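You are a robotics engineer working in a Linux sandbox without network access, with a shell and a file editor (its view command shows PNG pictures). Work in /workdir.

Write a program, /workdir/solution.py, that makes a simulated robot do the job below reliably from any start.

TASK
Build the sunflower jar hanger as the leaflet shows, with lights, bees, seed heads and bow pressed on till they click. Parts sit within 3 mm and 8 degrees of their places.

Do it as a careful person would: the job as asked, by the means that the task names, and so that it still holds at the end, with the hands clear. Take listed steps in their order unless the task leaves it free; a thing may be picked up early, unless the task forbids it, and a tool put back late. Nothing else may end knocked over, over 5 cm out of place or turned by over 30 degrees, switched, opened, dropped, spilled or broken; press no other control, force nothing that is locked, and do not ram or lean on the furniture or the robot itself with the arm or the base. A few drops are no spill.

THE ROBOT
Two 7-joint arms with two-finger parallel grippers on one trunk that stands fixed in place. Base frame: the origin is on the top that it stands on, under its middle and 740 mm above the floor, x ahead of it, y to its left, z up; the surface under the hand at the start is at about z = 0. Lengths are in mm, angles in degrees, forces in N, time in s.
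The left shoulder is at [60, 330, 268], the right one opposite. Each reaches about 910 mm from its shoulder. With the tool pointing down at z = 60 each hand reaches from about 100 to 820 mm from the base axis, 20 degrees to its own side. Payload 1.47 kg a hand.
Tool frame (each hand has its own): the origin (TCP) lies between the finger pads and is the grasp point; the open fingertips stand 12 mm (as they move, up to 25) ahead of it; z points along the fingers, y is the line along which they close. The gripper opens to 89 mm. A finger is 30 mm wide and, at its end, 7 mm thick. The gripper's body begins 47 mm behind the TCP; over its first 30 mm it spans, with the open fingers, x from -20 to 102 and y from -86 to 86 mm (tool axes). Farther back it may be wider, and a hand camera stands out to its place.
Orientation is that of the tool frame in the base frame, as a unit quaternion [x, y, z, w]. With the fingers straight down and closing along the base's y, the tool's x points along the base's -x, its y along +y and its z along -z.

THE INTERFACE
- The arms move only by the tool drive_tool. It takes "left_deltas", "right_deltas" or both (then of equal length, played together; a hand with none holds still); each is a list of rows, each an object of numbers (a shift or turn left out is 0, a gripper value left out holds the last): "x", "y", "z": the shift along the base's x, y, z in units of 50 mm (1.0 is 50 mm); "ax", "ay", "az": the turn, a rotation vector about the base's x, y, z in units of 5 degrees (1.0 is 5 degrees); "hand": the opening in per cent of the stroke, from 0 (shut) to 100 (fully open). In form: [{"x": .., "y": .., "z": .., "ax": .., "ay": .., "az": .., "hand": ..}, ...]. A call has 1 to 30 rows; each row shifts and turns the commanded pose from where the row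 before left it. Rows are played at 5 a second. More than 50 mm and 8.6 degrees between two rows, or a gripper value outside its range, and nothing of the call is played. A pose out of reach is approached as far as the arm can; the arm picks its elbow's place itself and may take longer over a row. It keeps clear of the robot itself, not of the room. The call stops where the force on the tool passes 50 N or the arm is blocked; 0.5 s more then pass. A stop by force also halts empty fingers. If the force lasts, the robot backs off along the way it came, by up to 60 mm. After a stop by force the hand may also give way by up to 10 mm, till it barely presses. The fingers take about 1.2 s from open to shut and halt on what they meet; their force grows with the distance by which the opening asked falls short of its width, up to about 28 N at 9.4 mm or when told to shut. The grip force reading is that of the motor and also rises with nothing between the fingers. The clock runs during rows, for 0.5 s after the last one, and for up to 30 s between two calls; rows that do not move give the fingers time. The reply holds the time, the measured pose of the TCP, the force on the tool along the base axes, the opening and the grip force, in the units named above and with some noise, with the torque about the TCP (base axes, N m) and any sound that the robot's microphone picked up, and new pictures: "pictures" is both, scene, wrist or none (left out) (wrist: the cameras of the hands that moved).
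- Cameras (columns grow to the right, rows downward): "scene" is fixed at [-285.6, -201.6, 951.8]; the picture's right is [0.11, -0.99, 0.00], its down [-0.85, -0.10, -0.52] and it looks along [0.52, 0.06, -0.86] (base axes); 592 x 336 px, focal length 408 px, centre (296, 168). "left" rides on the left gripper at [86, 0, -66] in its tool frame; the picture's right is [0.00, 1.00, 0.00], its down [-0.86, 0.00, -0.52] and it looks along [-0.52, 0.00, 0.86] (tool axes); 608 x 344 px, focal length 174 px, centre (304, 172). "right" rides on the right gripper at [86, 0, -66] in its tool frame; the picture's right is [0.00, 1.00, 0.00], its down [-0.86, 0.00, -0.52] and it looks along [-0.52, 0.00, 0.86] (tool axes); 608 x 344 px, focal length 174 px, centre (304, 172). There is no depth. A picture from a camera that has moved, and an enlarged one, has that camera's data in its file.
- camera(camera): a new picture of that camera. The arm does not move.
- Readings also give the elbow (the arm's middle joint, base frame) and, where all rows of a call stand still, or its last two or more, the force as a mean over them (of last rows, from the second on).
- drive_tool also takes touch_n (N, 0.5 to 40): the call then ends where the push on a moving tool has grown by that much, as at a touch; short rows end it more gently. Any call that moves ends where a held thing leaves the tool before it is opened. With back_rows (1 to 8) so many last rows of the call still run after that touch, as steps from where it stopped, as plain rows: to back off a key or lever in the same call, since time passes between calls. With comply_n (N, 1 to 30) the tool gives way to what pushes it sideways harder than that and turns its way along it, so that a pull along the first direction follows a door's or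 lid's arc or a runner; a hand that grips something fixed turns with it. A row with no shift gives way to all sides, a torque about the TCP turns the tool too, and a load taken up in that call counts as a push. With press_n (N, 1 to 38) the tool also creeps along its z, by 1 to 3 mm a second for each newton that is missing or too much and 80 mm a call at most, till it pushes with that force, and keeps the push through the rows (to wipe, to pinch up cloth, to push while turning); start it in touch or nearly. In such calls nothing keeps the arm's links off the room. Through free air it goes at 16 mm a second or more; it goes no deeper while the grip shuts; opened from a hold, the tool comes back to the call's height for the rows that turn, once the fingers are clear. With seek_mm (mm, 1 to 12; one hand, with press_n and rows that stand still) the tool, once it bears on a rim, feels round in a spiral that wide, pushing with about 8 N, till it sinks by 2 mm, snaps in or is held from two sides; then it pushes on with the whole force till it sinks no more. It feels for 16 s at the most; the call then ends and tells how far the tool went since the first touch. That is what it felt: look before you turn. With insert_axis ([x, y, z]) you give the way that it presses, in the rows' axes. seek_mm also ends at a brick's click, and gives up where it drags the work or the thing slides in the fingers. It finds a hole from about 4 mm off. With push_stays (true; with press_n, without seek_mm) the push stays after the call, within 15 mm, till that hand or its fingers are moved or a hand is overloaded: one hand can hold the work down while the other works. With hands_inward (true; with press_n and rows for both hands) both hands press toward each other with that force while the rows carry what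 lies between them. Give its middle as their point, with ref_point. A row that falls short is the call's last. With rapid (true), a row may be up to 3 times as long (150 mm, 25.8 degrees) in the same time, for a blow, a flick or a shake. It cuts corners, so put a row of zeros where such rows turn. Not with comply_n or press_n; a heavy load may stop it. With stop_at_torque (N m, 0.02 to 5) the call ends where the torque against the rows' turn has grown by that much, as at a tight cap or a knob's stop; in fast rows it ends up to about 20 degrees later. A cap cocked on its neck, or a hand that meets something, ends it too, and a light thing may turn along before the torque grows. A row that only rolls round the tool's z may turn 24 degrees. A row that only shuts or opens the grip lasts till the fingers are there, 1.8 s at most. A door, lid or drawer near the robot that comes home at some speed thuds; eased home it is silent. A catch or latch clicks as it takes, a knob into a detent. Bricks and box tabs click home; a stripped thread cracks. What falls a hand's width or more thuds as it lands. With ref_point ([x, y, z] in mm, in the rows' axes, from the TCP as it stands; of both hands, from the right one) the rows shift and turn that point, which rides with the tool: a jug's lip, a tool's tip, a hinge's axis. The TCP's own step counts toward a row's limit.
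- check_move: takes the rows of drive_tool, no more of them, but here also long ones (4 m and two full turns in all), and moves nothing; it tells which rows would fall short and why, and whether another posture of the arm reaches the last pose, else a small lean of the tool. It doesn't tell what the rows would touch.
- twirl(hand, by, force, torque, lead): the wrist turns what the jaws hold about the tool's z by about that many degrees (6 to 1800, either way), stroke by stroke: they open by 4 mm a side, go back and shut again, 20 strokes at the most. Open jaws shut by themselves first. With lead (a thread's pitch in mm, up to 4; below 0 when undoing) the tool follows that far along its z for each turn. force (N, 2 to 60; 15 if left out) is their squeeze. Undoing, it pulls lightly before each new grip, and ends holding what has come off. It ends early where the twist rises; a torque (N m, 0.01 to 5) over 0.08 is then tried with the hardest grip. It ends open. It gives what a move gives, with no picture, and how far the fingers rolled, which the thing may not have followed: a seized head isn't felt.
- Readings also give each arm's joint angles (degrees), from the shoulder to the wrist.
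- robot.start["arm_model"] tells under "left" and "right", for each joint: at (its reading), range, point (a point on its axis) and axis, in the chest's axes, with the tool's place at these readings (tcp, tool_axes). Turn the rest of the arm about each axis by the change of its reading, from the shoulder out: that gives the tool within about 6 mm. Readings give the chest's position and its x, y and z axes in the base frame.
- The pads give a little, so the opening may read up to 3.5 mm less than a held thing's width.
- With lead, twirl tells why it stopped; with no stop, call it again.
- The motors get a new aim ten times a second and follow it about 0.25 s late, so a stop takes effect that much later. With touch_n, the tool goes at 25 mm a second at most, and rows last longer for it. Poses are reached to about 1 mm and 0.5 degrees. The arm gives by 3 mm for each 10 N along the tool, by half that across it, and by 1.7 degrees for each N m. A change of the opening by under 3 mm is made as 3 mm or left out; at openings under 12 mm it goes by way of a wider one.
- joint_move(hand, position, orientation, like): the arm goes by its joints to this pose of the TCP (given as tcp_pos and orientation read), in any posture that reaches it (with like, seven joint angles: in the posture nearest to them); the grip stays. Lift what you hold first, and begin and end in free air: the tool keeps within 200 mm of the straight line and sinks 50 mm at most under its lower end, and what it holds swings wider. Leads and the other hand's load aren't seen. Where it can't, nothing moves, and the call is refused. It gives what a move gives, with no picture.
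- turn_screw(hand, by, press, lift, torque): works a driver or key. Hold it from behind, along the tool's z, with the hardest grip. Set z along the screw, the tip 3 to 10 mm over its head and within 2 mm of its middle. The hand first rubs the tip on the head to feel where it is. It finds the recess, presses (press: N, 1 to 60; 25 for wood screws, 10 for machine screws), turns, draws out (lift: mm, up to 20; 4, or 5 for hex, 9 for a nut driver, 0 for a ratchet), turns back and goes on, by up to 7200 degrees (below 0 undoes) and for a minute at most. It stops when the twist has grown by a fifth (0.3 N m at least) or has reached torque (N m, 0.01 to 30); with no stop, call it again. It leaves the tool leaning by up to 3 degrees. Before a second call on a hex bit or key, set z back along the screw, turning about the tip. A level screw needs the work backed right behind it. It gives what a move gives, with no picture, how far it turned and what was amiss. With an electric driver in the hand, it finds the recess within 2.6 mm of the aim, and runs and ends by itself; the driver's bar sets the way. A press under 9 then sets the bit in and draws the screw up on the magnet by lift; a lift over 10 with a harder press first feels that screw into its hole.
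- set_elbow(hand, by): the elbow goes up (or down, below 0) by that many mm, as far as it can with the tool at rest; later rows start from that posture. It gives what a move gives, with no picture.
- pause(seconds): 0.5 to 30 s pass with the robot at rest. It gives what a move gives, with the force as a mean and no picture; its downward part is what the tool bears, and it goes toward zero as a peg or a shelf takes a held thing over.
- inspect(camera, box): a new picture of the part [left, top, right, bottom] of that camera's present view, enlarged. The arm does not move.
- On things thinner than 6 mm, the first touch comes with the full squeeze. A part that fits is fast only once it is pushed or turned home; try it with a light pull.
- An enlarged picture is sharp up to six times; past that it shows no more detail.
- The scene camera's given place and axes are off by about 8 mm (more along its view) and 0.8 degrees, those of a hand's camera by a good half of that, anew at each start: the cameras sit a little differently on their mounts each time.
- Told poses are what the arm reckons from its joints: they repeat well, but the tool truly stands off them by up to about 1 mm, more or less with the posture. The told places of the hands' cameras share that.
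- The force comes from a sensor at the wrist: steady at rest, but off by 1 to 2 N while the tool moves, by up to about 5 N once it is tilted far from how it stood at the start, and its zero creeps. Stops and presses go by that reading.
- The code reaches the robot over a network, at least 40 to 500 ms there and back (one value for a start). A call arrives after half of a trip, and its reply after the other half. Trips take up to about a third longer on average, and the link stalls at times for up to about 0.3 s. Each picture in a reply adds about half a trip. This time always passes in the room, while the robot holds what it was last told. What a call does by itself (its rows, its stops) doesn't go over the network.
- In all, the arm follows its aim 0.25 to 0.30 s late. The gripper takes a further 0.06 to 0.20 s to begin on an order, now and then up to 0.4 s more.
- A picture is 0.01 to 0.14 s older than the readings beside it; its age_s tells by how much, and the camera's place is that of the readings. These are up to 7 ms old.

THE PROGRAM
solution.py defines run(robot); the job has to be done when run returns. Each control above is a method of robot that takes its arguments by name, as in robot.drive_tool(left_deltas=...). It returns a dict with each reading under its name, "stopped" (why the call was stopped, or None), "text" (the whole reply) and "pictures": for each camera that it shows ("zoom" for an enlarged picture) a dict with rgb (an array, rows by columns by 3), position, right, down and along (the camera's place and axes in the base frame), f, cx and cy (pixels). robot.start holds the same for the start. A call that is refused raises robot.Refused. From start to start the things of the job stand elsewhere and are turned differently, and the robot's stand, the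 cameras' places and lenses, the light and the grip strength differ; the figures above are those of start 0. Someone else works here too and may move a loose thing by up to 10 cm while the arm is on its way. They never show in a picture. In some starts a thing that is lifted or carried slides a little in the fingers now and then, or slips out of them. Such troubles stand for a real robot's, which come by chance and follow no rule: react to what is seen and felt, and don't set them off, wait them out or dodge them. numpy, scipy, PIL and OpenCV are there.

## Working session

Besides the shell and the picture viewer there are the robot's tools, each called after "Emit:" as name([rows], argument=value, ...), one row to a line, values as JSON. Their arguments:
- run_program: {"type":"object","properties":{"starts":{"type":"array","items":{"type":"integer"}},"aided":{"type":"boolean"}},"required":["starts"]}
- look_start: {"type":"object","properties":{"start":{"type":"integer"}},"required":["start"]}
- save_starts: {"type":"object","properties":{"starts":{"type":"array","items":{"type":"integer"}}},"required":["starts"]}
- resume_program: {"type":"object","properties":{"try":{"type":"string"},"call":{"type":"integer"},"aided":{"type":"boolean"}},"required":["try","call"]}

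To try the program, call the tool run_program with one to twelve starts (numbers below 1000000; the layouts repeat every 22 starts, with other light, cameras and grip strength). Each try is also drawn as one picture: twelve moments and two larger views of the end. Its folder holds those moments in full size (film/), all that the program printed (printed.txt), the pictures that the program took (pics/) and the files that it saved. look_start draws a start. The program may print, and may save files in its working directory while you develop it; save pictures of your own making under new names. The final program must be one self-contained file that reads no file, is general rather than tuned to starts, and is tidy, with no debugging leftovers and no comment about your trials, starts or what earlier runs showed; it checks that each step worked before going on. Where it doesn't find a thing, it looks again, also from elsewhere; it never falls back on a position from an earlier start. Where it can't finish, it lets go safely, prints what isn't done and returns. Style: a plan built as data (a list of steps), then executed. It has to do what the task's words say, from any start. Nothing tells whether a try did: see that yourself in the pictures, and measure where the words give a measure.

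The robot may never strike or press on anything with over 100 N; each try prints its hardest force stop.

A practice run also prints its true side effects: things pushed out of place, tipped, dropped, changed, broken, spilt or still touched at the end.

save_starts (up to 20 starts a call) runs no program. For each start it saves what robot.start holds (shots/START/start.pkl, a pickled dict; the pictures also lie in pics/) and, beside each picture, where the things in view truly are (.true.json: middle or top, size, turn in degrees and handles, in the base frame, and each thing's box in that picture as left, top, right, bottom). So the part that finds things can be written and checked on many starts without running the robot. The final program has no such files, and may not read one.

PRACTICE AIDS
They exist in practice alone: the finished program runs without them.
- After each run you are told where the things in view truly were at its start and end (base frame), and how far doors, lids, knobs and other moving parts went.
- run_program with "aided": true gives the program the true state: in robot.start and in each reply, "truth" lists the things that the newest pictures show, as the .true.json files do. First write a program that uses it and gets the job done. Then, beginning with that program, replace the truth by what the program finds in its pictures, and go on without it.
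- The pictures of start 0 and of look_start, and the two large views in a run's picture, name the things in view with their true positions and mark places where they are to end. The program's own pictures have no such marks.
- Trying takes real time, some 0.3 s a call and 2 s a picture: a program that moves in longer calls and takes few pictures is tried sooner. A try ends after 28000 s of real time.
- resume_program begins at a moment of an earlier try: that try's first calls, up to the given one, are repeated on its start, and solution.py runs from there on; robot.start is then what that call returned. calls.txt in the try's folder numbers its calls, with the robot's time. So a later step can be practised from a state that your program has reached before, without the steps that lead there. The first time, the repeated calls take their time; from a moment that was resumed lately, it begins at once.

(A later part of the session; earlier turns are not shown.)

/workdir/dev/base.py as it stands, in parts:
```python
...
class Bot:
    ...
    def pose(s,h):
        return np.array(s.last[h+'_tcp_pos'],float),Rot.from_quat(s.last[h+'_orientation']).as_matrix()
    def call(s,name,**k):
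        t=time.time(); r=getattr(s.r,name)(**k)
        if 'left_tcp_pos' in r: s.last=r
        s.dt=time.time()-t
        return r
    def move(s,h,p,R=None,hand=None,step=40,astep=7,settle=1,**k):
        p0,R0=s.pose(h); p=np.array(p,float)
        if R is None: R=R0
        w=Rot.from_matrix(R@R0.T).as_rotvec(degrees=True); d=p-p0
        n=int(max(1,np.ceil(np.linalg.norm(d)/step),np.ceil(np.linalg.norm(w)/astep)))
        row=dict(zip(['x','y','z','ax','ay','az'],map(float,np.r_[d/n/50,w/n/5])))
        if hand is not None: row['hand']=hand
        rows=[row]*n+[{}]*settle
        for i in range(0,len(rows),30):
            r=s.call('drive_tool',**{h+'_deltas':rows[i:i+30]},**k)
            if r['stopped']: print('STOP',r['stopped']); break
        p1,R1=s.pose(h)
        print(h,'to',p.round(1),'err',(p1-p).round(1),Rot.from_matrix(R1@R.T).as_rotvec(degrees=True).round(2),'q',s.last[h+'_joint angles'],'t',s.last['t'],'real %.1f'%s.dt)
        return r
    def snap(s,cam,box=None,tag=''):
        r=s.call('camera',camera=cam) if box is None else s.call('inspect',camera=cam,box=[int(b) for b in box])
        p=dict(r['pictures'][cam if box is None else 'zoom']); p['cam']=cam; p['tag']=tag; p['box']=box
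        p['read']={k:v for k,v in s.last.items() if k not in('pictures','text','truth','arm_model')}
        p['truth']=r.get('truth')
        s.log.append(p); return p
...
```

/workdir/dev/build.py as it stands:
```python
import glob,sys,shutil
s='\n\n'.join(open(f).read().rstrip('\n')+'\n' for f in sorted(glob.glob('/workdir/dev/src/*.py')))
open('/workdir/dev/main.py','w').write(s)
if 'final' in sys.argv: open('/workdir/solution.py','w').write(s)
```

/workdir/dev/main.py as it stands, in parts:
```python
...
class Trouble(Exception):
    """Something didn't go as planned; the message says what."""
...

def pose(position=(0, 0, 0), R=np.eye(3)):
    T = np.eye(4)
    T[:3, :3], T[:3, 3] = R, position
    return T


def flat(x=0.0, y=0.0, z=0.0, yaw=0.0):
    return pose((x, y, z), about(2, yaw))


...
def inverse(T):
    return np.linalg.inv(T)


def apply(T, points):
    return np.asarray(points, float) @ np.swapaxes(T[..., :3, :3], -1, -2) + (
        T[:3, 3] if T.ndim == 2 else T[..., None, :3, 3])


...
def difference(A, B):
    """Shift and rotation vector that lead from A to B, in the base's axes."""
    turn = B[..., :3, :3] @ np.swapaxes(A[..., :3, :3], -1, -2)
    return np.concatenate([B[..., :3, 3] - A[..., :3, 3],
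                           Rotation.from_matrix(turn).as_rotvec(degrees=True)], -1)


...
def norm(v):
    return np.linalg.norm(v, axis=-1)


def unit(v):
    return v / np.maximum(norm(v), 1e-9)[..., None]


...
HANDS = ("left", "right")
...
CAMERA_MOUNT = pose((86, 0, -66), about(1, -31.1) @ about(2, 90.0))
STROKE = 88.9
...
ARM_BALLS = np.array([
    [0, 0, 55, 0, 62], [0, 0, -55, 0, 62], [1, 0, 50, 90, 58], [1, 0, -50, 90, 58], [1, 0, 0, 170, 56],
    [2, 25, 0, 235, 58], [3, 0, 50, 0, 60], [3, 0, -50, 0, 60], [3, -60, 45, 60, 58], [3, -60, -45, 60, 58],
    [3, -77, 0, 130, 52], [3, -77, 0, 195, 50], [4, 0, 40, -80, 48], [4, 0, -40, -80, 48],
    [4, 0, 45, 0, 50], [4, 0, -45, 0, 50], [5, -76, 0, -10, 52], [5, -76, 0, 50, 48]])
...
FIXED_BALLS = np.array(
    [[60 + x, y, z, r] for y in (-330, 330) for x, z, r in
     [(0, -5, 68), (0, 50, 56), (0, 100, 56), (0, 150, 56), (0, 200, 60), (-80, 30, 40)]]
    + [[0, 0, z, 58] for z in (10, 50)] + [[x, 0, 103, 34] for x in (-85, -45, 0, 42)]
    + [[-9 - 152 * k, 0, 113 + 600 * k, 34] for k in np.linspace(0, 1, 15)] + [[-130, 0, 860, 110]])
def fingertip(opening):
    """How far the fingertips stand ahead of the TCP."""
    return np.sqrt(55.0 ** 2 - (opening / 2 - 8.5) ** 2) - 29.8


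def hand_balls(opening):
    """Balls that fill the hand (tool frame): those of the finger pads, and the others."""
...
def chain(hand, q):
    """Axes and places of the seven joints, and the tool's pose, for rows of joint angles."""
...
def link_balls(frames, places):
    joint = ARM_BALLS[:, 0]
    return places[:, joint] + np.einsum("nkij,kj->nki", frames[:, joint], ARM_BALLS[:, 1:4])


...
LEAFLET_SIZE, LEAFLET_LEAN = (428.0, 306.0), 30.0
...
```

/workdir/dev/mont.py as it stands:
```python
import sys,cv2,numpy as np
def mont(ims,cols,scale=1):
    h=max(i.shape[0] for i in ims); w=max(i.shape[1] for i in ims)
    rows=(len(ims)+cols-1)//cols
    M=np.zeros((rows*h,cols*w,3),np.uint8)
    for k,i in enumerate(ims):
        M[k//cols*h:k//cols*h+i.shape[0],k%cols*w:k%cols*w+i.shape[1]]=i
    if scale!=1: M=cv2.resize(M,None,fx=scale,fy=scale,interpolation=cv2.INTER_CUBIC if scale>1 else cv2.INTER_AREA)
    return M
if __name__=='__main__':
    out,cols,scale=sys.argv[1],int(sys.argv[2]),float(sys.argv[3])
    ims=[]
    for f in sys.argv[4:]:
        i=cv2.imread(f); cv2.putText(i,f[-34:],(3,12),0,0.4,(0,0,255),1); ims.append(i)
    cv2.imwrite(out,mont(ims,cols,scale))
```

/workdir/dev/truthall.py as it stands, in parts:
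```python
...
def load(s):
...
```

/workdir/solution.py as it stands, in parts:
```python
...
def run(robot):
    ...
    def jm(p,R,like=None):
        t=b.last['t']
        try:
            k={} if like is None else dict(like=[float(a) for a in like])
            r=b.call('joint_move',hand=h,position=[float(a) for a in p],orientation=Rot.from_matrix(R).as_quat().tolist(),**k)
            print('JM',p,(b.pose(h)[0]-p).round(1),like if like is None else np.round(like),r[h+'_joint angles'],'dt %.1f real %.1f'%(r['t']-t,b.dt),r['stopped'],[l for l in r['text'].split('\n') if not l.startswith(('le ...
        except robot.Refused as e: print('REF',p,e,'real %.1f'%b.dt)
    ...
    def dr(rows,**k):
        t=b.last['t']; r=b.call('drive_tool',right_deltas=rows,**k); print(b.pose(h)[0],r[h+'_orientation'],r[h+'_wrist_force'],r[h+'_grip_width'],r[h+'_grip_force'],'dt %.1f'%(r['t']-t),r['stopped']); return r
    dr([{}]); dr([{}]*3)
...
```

View /workdir/v/a.png

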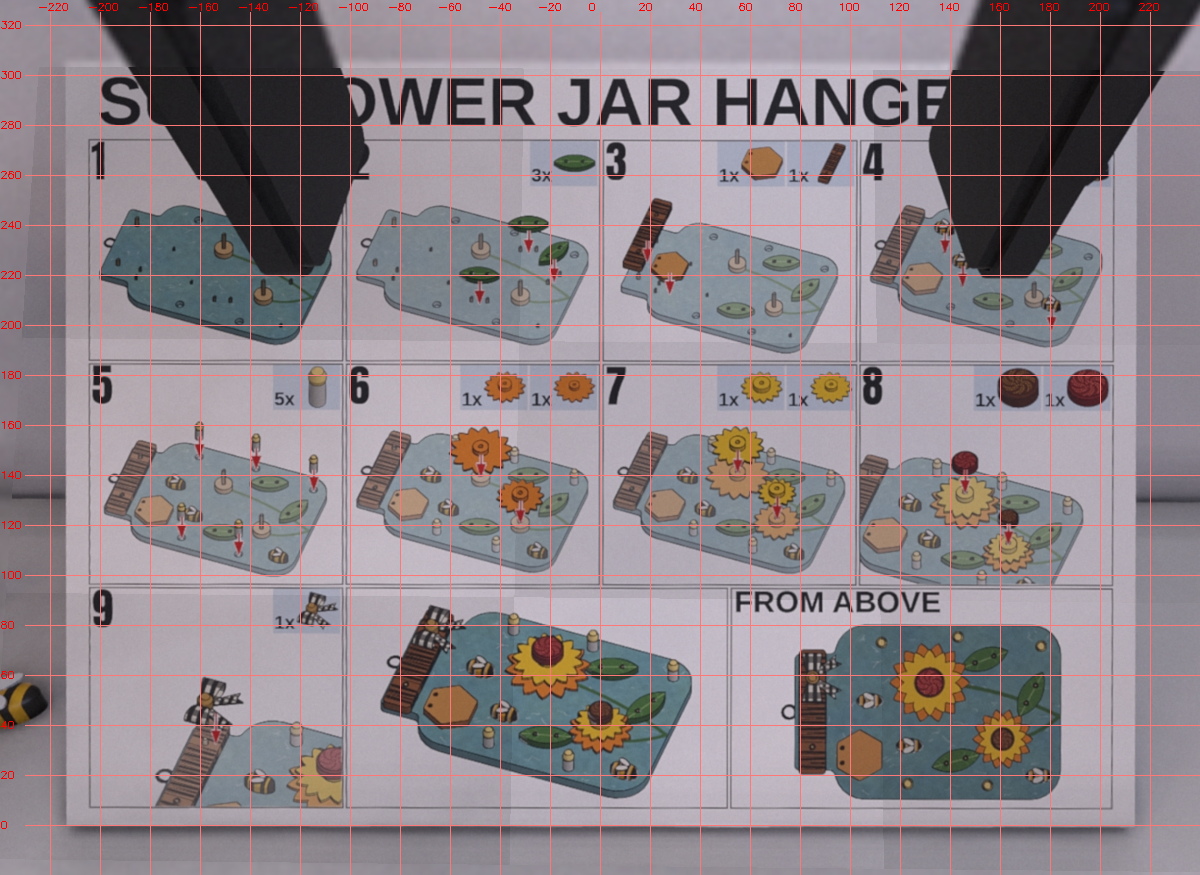

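```bash
cd /workdir; cat > dev/src/40_picture.py <<'E'
# ---------------------------------------------------------------- pictures

@dataclass
class Picture:
    """A picture with its camera's pose (x right, y down, z along the view)."""
    rgb: np.ndarray
    camera: np.ndarray
    f: float
    centre: np.ndarray
    hand: str = None
    tool: np.ndarray = None
    opening: float = STROKE
    hidden: np.ndarray = None

    def __post_init__(self):
        self.hidden = np.zeros(self.rgb.shape[:2], np.uint8)

    def project(self, points):
        p = apply(inverse(self.camera), points)
        pixels = self.f * p[..., :2] / np.maximum(p[..., 2:], 1e-3) + self.centre
        return np.where(p[..., 2:] > 5, pixels, -1e4)

    def rays(self, pixels):
        d = (np.asarray(pixels, float) - self.centre) / self.f
        return np.concatenate([d, np.ones(d.shape[:-1] + (1,))], -1) @ self.camera[:3, :3].T

    def at_height(self, pixels, z):
        d, eye = self.rays(pixels), self.camera[:3, 3]
        return eye + d * (z - eye[2]) / np.minimum(d[..., 2:], -1e-3)

    def scale(self, point):
        """Pixels per mm at that point."""
        return self.f / max(apply(inverse(self.camera), point)[2], 10.0)

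    def shows(self, pixels, border=2):
        """Whether the pixels lie in the picture and aren't hidden by the robot."""
        h, w = self.hidden.shape
        u, v = pixels[..., 0], pixels[..., 1]
        inside = (u > border) & (u < w - 1 - border) & (v > border) & (v < h - 1 - border)
        return inside & (self.hidden[np.clip(v, 0, h - 1).astype(int), np.clip(u, 0, w - 1).astype(int)] == 0)

    def hide(self, points):
        """Mark the outline of a convex body as hiding what lies behind it."""
        p = apply(inverse(self.camera), points)
        if p[:, 2].max() > 20:
            pixels = self.f * p[:, :2] / np.maximum(p[:, 2:], 8.0) + self.centre
            cv2.fillConvexPoly(self.hidden, cv2.convexHull(np.clip(pixels, -2e4, 2e4).astype(np.int32)), 1)

    def hide_fingers(self, margin):
        tip, y = fingertip(self.opening), self.opening / 2
        for s in (-1, 1):
            for x, y0, y1, z0, z1 in ((15, y, y + 7, tip - 40, tip), (9, y, y + 12, tip - 45, tip - 14),
                                      (16, y + 2, y + 20, tip - 56, tip - 38), (17, y + 8, y + 42, -80, tip - 50)):
                self.hide(apply(self.tool, box((-x, min(s * y0, s * y1), z0), (x, max(s * y0, s * y1), z1), margin)))
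        self.hide(apply(self.tool, box((-20, -45, -75), (20, 45, -47), margin)))

    def hide_balls(self, balls):
        for ball in balls:
            self.hide(ball[:3] + ball[3] * SPHERE)


def box(low, high, margin=0.0):
    return np.array([[x, y, z] for x in (low[0] - margin, high[0] + margin)
                     for y in (low[1] - margin, high[1] + margin) for z in (low[2] - margin, high[2] + margin)], float)


SPHERE = unit(np.array([[x, y, z] for x in (-1, 0, 1) for y in (-1, 0, 1) for z in (-1, 0, 1) if x or y or z], float))


def sample(image, pixels):
    """The image's values at these pixels, whatever the shape of their array."""
    grid = np.float32(pixels).reshape(-1, 2)
    padded = np.resize(grid, (len(grid) // 1024 + 1, 1024, 2))
    values = cv2.remap(image, padded, None, cv2.INTER_LINEAR, borderMode=cv2.BORDER_REPLICATE)
    return values.reshape((-1,) + image.shape[2:])[:len(grid)].reshape(pixels.shape[:-1] + image.shape[2:])


def blur(image, sigma):
    return cv2.GaussianBlur(np.float32(image), (0, 0), max(sigma, 0.1))


# The leaflet's title and drawings: middle and half size on the sheet, and how dark they are.
LEAFLET_INK = [(-154, 220, 42, 22, .7), (-51, 220, 42, 22, .35), (52, 217, 42, 22, .4), (155, 220, 42, 22, .35),
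               (-154, 128, 42, 22, .35), (-51, 130, 42, 24, .35), (52, 130, 42, 24, .3), (148, 122, 42, 23, .3),
               (-138, 24, 33, 17, .35), (-25, 49, 56, 30, .9), (131, 45, 53, 35, .9), (-12, 289, 188, 9, .5)]


def on_leaflet(u, v):
    lean = np.radians(LEAFLET_LEAN)
    return np.stack([v * np.sin(lean), -u, v * np.cos(lean)], -1)


def find_leaflet(pictures):
    """The pose of the leaflet's foot, found by the pattern of its drawings, or None."""
    def matcher(step):
        u, v = np.meshgrid(np.arange(-208.0, 209, 2), np.arange(4.0, 303, 2))
        ink = sum(dark * ((np.abs(u - a) < w) & (np.abs(v - b) < h)) for a, b, w, h, dark in LEAFLET_INK)
        pick = np.s_[step // 4::step // 2, step // 4::step // 2]
        ink, points = blur(ink, step / 4)[pick].ravel(), on_leaflet(u[pick], v[pick]).reshape(-1, 3)
        shades = []
        for p in pictures:
            red, sigma = np.log(p.rgb[..., 0] + 30.0), step / 2.5 * p.scale(np.array([550.0, -100, 100]))
            shades.append(np.clip(blur(red, 6 * sigma + 8) - blur(red, sigma), -0.3, 0.4))

        def score(places):
            T = np.array([flat(x, y, 0, yaw) for x, y, yaw in places])
            total = 0
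            for p, shade in zip(pictures, shades):
                pixels = p.project(apply(T, points))
                seen = p.shows(pixels)
                count = np.maximum(seen.sum(1, keepdims=True), 1)
                a, b = [(x - (x * seen).sum(1, keepdims=True) / count) * seen for x in (sample(shade, pixels), ink)]
                match = (a * b).sum(1) / (np.maximum(norm(a), 0.04 * np.sqrt(count[:, 0])) * norm(b) + 1e-6)
                total = total + np.maximum(match, 0) ** 2 * seen.mean(1)
            return total
        return score

    coarse, fine = matcher(24), matcher(8)
    places = np.array([[r * np.cos(np.radians(yaw)) - s * np.sin(np.radians(yaw)),
                        r * np.sin(np.radians(yaw)) + s * np.cos(np.radians(yaw)), yaw]
                       for yaw in range(-75, 76, 8) for r in range(200, 760, 20) for s in range(-620, 621, 22)])
    scores = np.concatenate([coarse(some) for some in np.array_split(places, 20)])
    fits = [minimize(lambda x: -fine([x])[0], guess, method="Nelder-Mead",
                     options=dict(initial_simplex=guess + np.diag([12, 12, 4, 0])[:, :3], xatol=0.3, fatol=1e-3))
            for guess in places[np.argsort(-scores)[:12]]]
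    best = min(fits, key=lambda fit: fit.fun)
    find_leaflet.debug = sorted((round(f.fun, 2), *f.x.round()) for f in fits)
    return flat(best.x[0], best.x[1], 0, best.x[2]) if best.fun < -0.3 else None
E
cat > dev/src/60_body.py <<'E'
# ---------------------------------------------------------------- driving the robot

class Body:
    """The robot's controls, in poses and mm."""

    def __init__(self, robot):
        self.robot, self.reading = robot, robot.start
        self.mount_error = {hand: np.eye(4) for hand in HANDS}
        self.calibrated = set()

    def call(self, control, **arguments):
        try:
            reply = getattr(self.robot, control)(**arguments)
        except self.robot.Refused as refusal:
            raise Trouble(f"{control} was refused: {refusal}") from None
        if "left_tcp_pos" in reply:
            self.reading = reply
        return reply

    def tool(self, hand):
        return pose(self.reading[hand + "_tcp_pos"], Rotation.from_quat(self.reading[hand + "_orientation"]).as_matrix())

    def joints(self, hand):
        return np.array(self.reading[hand + "_joint angles"], float)

    def opening(self, hand):
        return float(self.reading[hand + "_grip_width"])

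    def force(self, hand):
        return np.array(self.reading[hand + "_wrist_force"], float)

    def balls(self, hand, q=None):
        """Balls that fill that arm and its hand, as it stands or in the posture q."""
        frames, places, tools = chain(hand, self.joints(hand) if q is None else q)
        pads, rest = hand_balls(self.opening(hand))
        small = np.vstack([rest, pads[::5]])
        return np.vstack([np.c_[link_balls(frames, places)[0], ARM_BALLS[:, 4]],
                          np.c_[apply(tools[0], small[:, :3]), small[:, 3]]])

    def shift(self, hand, change, step=25.0, opening=None, rest=0, **options):
        """Move by a shift and a rotation vector in rows of that step; returns why it stopped, or None."""
        change = np.r_[change, np.zeros(6 - len(change))]
        count = int(np.clip(np.ceil(max(norm(change[:3]) / step, norm(change[3:]) / 6)), 1, 30 - rest))
        row = dict(zip(("x", "y", "z", "ax", "ay", "az"), (change / count / np.repeat([50, 5], 3)).tolist()))
        if opening is not None:
            row["hand"] = float(np.clip(100 * opening / STROKE, 0, 100))
        return self.call("drive_tool", **{hand + "_deltas": [row] * count + [{}] * rest}, **options)["stopped"]

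    def move(self, hand, goal, **options):
        return self.shift(hand, difference(self.tool(hand), goal), **options)

    def grip(self, hand, opening):
        self.shift(hand, [], opening=opening)
        return self.opening(hand)

    def swing(self, hand, q):
        """Go by the joints to that posture; returns why it stopped, or None."""
        T = chain(hand, q)[2][0]
        return self.call("joint_move", hand=hand, position=T[:3, 3].tolist(), like=q.tolist(),
                         orientation=Rotation.from_matrix(T[:3, :3]).as_quat().tolist())["stopped"]

    def picture(self, data, hand):
        """Wrap a picture, with the camera's calibration applied and the robot marked in it."""
        axes = np.column_stack([data["right"], data["down"], data["along"]])
        camera = pose(data["position"], Rotation.from_matrix(axes).as_matrix())
        p = Picture(data["rgb"], camera, data["f"], np.array([data["cx"], data["cy"]]) - 0.5)
        if hand in HANDS:
            p.hand, p.tool, p.opening = hand, camera @ inverse(CAMERA_MOUNT), self.opening(hand)
            p.camera = camera @ self.mount_error[hand]
            p.hide_fingers(0.8 if hand in self.calibrated else 7.0)
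        for arm in HANDS:
            balls = self.balls(arm)
            p.hide_balls(balls[:12 if arm == hand else None] * [1, 1, 1, 0.9])
        p.hide_balls(FIXED_BALLS * [1, 1, 1, 0.9])
        return p

    def look(self, hand, view=None):
        """A picture of that hand's camera: all of it, or the box view of it enlarged."""
        if view is None:
            return self.picture(self.call("camera", camera=hand)["pictures"][hand], hand)
        reply = self.call("inspect", camera=hand, box=[int(round(edge)) for edge in view])
        return self.picture(reply["pictures"]["zoom"], hand)

    def look_at(self, hand, points, margin=0.0):
        """A picture enlarged as far as it can be while it shows the points and a margin round them."""
        lens = self.robot.start["pictures"][hand]
        size = np.array(lens["rgb"].shape[1::-1], float)
        p = apply(inverse(self.tool(hand) @ CAMERA_MOUNT @ self.mount_error[hand]), points).reshape(-1, 3)
        depth = np.maximum(p[:, 2:], 20.0)
        pixels, spread = lens["f"] * p[:, :2] / depth + [lens["cx"], lens["cy"]], lens["f"] * margin / depth
        low, high = (pixels - spread).min(0), (pixels + spread).max(0)
        half = size / 2 * np.clip(((high - low) / size).max(), 1 / 6, 1)
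        if half[0] > 0.45 * size[0]:
            return self.look(hand)
        middle = np.clip((low + high) / 2, half, size - half)
        return self.look(hand, np.r_[middle - half, middle + half])
E
python3 dev/build.py; cat > dev/t_leaflet.py <<'E'
import sys,time,pickle; sys.path.insert(0,'/workdir/dev')
from main import *
from mont import mont
class R: pass
ims=[];out={}
for s in range(22):
    r=R(); r.start=pickle.load(open(f'/workdir/shots/{s}/start.pkl','rb')); b=Body(r)
    P=[b.picture(d,h) for h,d in r.start['pictures'].items()]
    t=time.time(); T=find_leaflet(P); D=find_leaflet.debug
    other=[d for d in D if np.hypot(d[1]-D[0][1],d[2]-D[0][2])>25]
    print(s,'%.1f'%(time.time()-t),[float(a) for a in D[0]],[float(a) for a in other[0]] if other else '')
    out[s]=T
    if s in(0,1,18,21):
      for p in P:
        im=p.rgb[...,::-1].copy(); im[p.hidden>0]=im[p.hidden>0]*0.6+np.array([0,0,100])
        cv2.polylines(im,[p.project(apply(T,on_leaflet(np.array([-214,214,214,-214.]),np.array([0,0,306,306.])))).astype(np.int32)],True,(0,255,0)); ims.append(im)
cv2.imwrite('/workdir/v/a.png',mont(ims,3,0.85)); pickle.dump(out,open('/workdir/dev/leaflets.pkl','wb'))
E
python3 dev/t_leaflet.py
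```

```text
0 2.1 [-0.74, 531.0, -57.0, 45.0] 
1 2.0 [-0.81, 507.0, -193.0, 5.0] 
2 2.0 [-0.81, 526.0, -171.0, -1.0] 
3 2.0 [-0.78, 511.0, -43.0, 43.0] 
4 2.0 [-0.87, 507.0, -41.0, 44.0] 
5 2.0 [-0.75, 531.0, -196.0, 2.0] 
6 2.0 [-0.95, 516.0, -191.0, -1.0] 
7 2.0 [-0.89, 534.0, -198.0, 1.0] 
8 2.0 [-0.59, 515.0, -205.0, 2.0] 
9 2.0 [-0.68, 545.0, -204.0, -0.0] 
10 2.0 [-0.63, 538.0, -196.0, -2.0] [-0.33, 706.0, 363.0, 1.0]
11 2.0 [-0.67, 489.0, -251.0, 1.0] 
12 1.9 [-0.98, 536.0, -197.0, -0.0] 
13 1.9 [-1.05, 537.0, -179.0, -2.0] 
14 2.1 [-0.86, 537.0, -199.0, -1.0] 
15 2.1 [-0.82, 533.0, -203.0, -3.0] 
16 2.0 [-0.88, 541.0, -191.0, 0.0] 
17 2.0 [-0.76, 535.0, -203.0, 0.0] 
18 2.0 [-0.58, 538.0, 198.0, -0.0] [-0.25, 540.0, 38.0, 9.0]
19 2.0 [-0.65, 538.0, -196.0, 0.0] 
20 2.0 [-0.57, 536.0, -203.0, 0.0] 
21 1.9 [-0.63, 532.0, -204.0, 1.0] 
```

View /workdir/v/a.png

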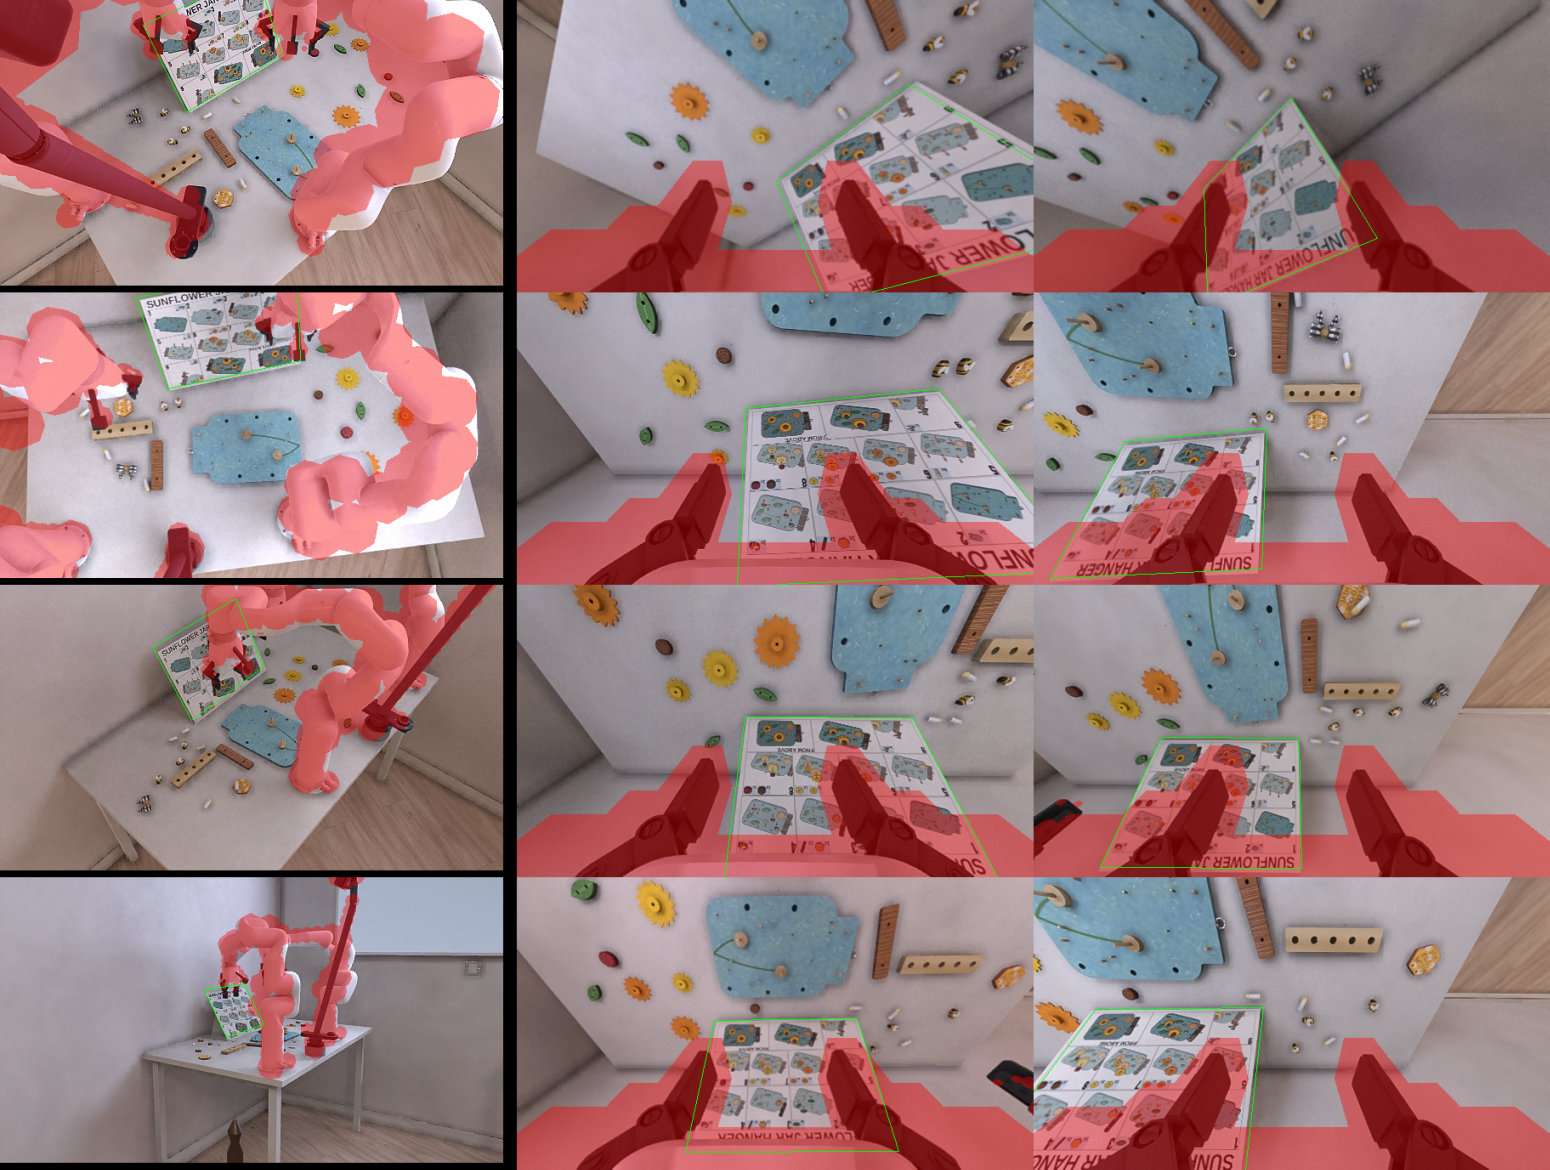

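```bash
cd /workdir; ls; ls dev dev/src runs; wc -l dev/src/*.py
```

```text
dev
pics
runs
shots
solution.py
start0
v
dev:
__pycache__
ba.py
ba0.npy
base.py
boardtop.py
build.py
kin.py
leaflets.pkl
main.py
mont.py
src
t_leaflet.py
truthall.py

dev/src:
00_head.py
20_arm.py
30_space.py
40_picture.py
60_body.py

runs:
003_start0
004_start0
005_start0
006_start1
  100 dev/src/00_head.py
  119 dev/src/20_arm.py
  150 dev/src/30_space.py
  128 dev/src/40_picture.py
   96 dev/src/60_body.py
  593 total
```

```bash
cd /workdir; cat dev/src/00_head.py dev/src/20_arm.py
```

```text
"""Build the sunflower jar hanger as the leaflet shows.

Lengths are in mm, angles in degrees; poses are 4 x 4 matrices in the base frame.
"""
import heapq
from dataclasses import dataclass, field

import cv2
import numpy as np
from scipy import ndimage
from scipy.optimize import least_squares, minimize
from scipy.spatial import cKDTree
from scipy.spatial.transform import Rotation


class Trouble(Exception):
    """Something didn't go as planned; the message says what."""


# ---------------------------------------------------------------- geometry

UP = np.array([0.0, 0.0, 1.0])


def about(axis, degrees):
    """Rotation matrices about the x, y or z axis (0, 1, 2)."""
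    angle = np.radians(degrees)
    i, j = (axis + 1) % 3, (axis + 2) % 3
    R = np.zeros(np.shape(angle) + (3, 3))
    R[..., axis, axis] = 1
    R[..., i, i] = R[..., j, j] = np.cos(angle)
    R[..., j, i] = np.sin(angle)
    R[..., i, j] = -R[..., j, i]
    return R


def pose(position=(0, 0, 0), R=np.eye(3)):
    T = np.eye(4)
    T[:3, :3], T[:3, 3] = R, position
    return T


def flat(x=0.0, y=0.0, z=0.0, yaw=0.0):
    return pose((x, y, z), about(2, yaw))


def twist(v):
    """The pose of a shift v[:3] and a rotation vector v[3:]."""
    return pose(v[:3], Rotation.from_rotvec(v[3:], degrees=True).as_matrix())


def inverse(T):
    return np.linalg.inv(T)


def apply(T, points):
    return np.asarray(points, float) @ np.swapaxes(T[..., :3, :3], -1, -2) + (
        T[:3, 3] if T.ndim == 2 else T[..., None, :3, 3])


def raised(T, by):
    return flat(z=by) @ T


def difference(A, B):
    """Shift and rotation vector that lead from A to B, in the base's axes."""
    turn = B[..., :3, :3] @ np.swapaxes(A[..., :3, :3], -1, -2)
    return np.concatenate([B[..., :3, 3] - A[..., :3, 3],
                           Rotation.from_matrix(turn).as_rotvec(degrees=True)], -1)


def apart(A, B):
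    """Distance and angle between two poses."""
    d = difference(A, B)
    return norm(d[..., :3]), norm(d[..., 3:])


def norm(v):
    return np.linalg.norm(v, axis=-1)


def unit(v):
    return v / np.maximum(norm(v), 1e-9)[..., None]


def wrap(degrees, period=360.0):
    return (degrees + period / 2) % period - period / 2


def yaw_of(T):
    return np.degrees(np.arctan2(T[1, 0], T[0, 0]))


def lean_of(T):
    return np.degrees(np.arccos(np.clip(T[2, 2], -1, 1)))


def downward(yaw, tilt=0.0):
    """Tool axes with the camera facing along yaw and the fingers leaning that way by tilt."""
    return about(2, yaw) @ about(1, 180.0 - tilt)
# ---------------------------------------------------------------- the robot's build

HANDS = ("left", "right")
OTHER = {"left": "right", "right": "left"}
SHOULDER = {"left": np.array([60.0, 330.0, 268.0]), "right": np.array([60.0, -330.0, 268.0])}
SENSE = {"left": np.array([-1, 1, -1, 1, -1, 1, -1]), "right": np.ones(7)}
AXES = (2, 1, 2, 1, 2, 1, 2)
LINKS = np.array([[0, 0, 0], [0, 0, 0], [52.5, 0, 293], [-77.5, 0, 342.5], [0, 0, 0], [-76, 0, 247], [0, 0, 0]])
LIMITS = np.array([[-175, 175], [-116, 118], [-175, 175], [30, 181], [-175, 175], [-95, 178], [-175, 175]])
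TOOL_AXES = about(2, 180.0)
CAMERA_MOUNT = pose((86, 0, -66), about(1, -31.1) @ about(2, 90.0))
STROKE = 88.9

# Balls that fill the links: joint that carries it, centre from that joint, radius.
ARM_BALLS = np.array([
    [0, 0, 55, 0, 62], [0, 0, -55, 0, 62], [1, 0, 50, 90, 58], [1, 0, -50, 90, 58], [1, 0, 0, 170, 56],
    [2, 25, 0, 235, 58], [3, 0, 50, 0, 60], [3, 0, -50, 0, 60], [3, -60, 45, 60, 58], [3, -60, -45, 60, 58],
    [3, -77, 0, 130, 52], [3, -77, 0, 195, 50], [4, 0, 40, -80, 48], [4, 0, -40, -80, 48],
    [4, 0, 45, 0, 50], [4, 0, -45, 0, 50], [5, -76, 0, -10, 52], [5, -76, 0, 50, 48]])
SHOULDER_BALLS, WRIST_BALLS = slice(0, 5), slice(12, 18)
FIXED_BALLS = np.array(
    [[60 + x, y, z, r] for y in (-330, 330) for x, z, r in
     [(0, -5, 68), (0, 50, 56), (0, 100, 56), (0, 150, 56), (0, 200, 60), (-80, 30, 40)]]
    + [[0, 0, z, 58] for z in (10, 50)] + [[x, 0, 103, 34] for x in (-85, -45, 0, 42)]
    + [[-9 - 152 * k, 0, 113 + 600 * k, 34] for k in np.linspace(0, 1, 15)] + [[-130, 0, 860, 110]])


def fingertip(opening):
    """How far the fingertips stand ahead of the TCP."""
    return np.sqrt(55.0 ** 2 - (opening / 2 - 8.5) ** 2) - 29.8


def hand_balls(opening):
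    """Balls that fill the hand (tool frame): those of the finger pads, and the others."""
    tip, y = fingertip(opening), opening / 2
    pads = [[x, s * (y + 3.5), tip - z, 3.8] for s in (-1, 1) for x in (-11.5, -4, 4, 11.5) for z in (3.8, 11)]
    pads += [[x, s * (y + 5.5), tip - z, 6.5] for s in (-1, 1) for x in (-9, 0, 9) for z in (20, 32)]
    rest = [[0, s * dy, z, r] for s in (-1, 1) for dy, z, r in
            [(y + 12, tip - 46, 15), (y + 23, tip - 66, 20), (22, -70, 24), (y / 2 + 30, -80, 24), (16, -102, 34)]]
    rest += [[0, 0, -130, 45], [0, 0, -160, 45], [88, 0, -73, 26], [72, 0, -105, 14], [52, 0, -125, 14]]
    return np.array(pads), np.array(rest, float)


def chain(hand, q):
    """Axes and places of the seven joints, and the tool's pose, for rows of joint angles."""
    q = np.atleast_2d(q) * SENSE[hand]
    R, p = np.eye(3), np.tile(SHOULDER[hand], (len(q), 1))
    frames, places = [], []
    for i in range(7):
        R = R @ about(AXES[i], q[:, i])
        frames.append(R)
        places.append(p)
        p = p + R @ LINKS[i]
    T = np.tile(np.eye(4), (len(q), 1, 1))
    T[:, :3, :3], T[:, :3, 3] = R @ TOOL_AXES, p
    return np.stack(frames, 1), np.stack(places, 1), T


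def link_balls(frames, places):
    joint = ARM_BALLS[:, 0]
    return places[:, joint] + np.einsum("nkij,kj->nki", frames[:, joint], ARM_BALLS[:, 1:4])


def follow(hand, q, goal, steps=4):
    """The joint angles to which a straight move leads: the arm takes the least joint motion."""
    q = np.array(q, float, ndmin=2)
    for left in [*range(steps, 0, -1), 1, 1]:
        frames, places, T = chain(hand, q)
        axes = frames[:, range(7), :, AXES].swapaxes(0, 1) * SENSE[hand][:, None]
        J = np.concatenate([np.cross(axes, T[:, None, :3, 3] - places) / 1000, axes], -1)
        error = difference(T, goal) * np.repeat([1e-3, np.pi / 180], 3) / left
        q += np.degrees(J @ np.linalg.solve(J.swapaxes(1, 2) @ J + 1e-5 * np.eye(6), error[..., None]))[..., 0]
    return q


def slack(q):
    """Degrees left to the nearest joint limit."""
    return np.minimum(q - LIMITS[:, 0], LIMITS[:, 1] - q).min(-1)


def postures(hand, tools, step=6.0):
    """Joint angles that reach the tool poses, and for each row the index of its pose."""
    upper, fore = LINKS[2], LINKS[3]
    rolls = np.arange(-165.0, 166.0, step)
    index, q7 = np.repeat(np.arange(len(tools)), len(rolls)), np.tile(rolls, len(tools))
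    R6 = tools[index, :3, :3] @ TOOL_AXES @ about(2, -q7)
    wrist = tools[index, :3, 3] - R6 @ LINKS[5] - SHOULDER[hand]
    bend = (norm(wrist) ** 2 - upper @ upper - fore @ fore) / (2 * norm(upper) * norm(fore))
    q4 = np.degrees(np.arccos(np.clip(bend, -1, 1)) + np.arctan2(upper[0], upper[2]) - np.arctan2(fore[0], fore[2]))
    line = unit(upper + about(1, q4) @ fore)
    across = np.cross([0, 1.0, 0], line)
    forearm = about(1, q4) @ UP
    w = unit(wrist)
    slope = np.sum(R6[:, :, 1] * w, -1)
    e1 = unit(R6[:, :, 1] - slope[:, None] * w)
    cos = -np.sum(forearm * line, -1) * slope / (np.sum(forearm * across, -1) * np.sqrt(1.000001 - slope ** 2))
    k = np.flatnonzero((np.abs(bend) < 1) & (np.abs(cos) < 1))
    rows = []
    for side in (1, -1):
        n = cos[k, None] * e1[k] + side * np.sqrt(1 - cos[k, None] ** 2) * np.cross(w[k], e1[k])
        R3 = (np.stack([n, np.cross(w[k], n), w[k]], -1)
              @ np.stack([across[k], np.cross(line[k], across[k]), line[k]], 1))
        rest = (R3 @ about(1, q4[k])).swapaxes(1, 2) @ R6[k]
        for s in (1, -1):
            q = np.degrees(np.column_stack([
                np.arctan2(s * R3[:, 1, 2], s * R3[:, 0, 2]), s * np.arccos(np.clip(R3[:, 2, 2], -1, 1)),
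                np.arctan2(s * R3[:, 2, 1], -s * R3[:, 2, 0]), np.radians(q4[k]),
                np.arctan2(-rest[:, 0, 1], rest[:, 1, 1]), np.arctan2(-rest[:, 2, 0], rest[:, 2, 2]),
                np.radians(q7[k])]))
            rows.append(q * SENSE[hand])
    q, index = np.concatenate(rows), np.tile(index[k], 4)
    keep = (slack(q) > 7) & (np.abs(q[:, 2]) < 110) & (np.abs(q[:, 4]) < 150)
    return q[keep], index[keep]


def awkwardness(q):
    """Low for a posture with the elbow up, away from the limits and from full stretch."""
    return ((q[:, 2] / 70) ** 2 + (q[:, 4] / 110) ** 2 + np.maximum(25 - slack(q), 0) / 15
            + np.maximum(np.abs(q[:, 1]) - 60, 0) / 40)
```

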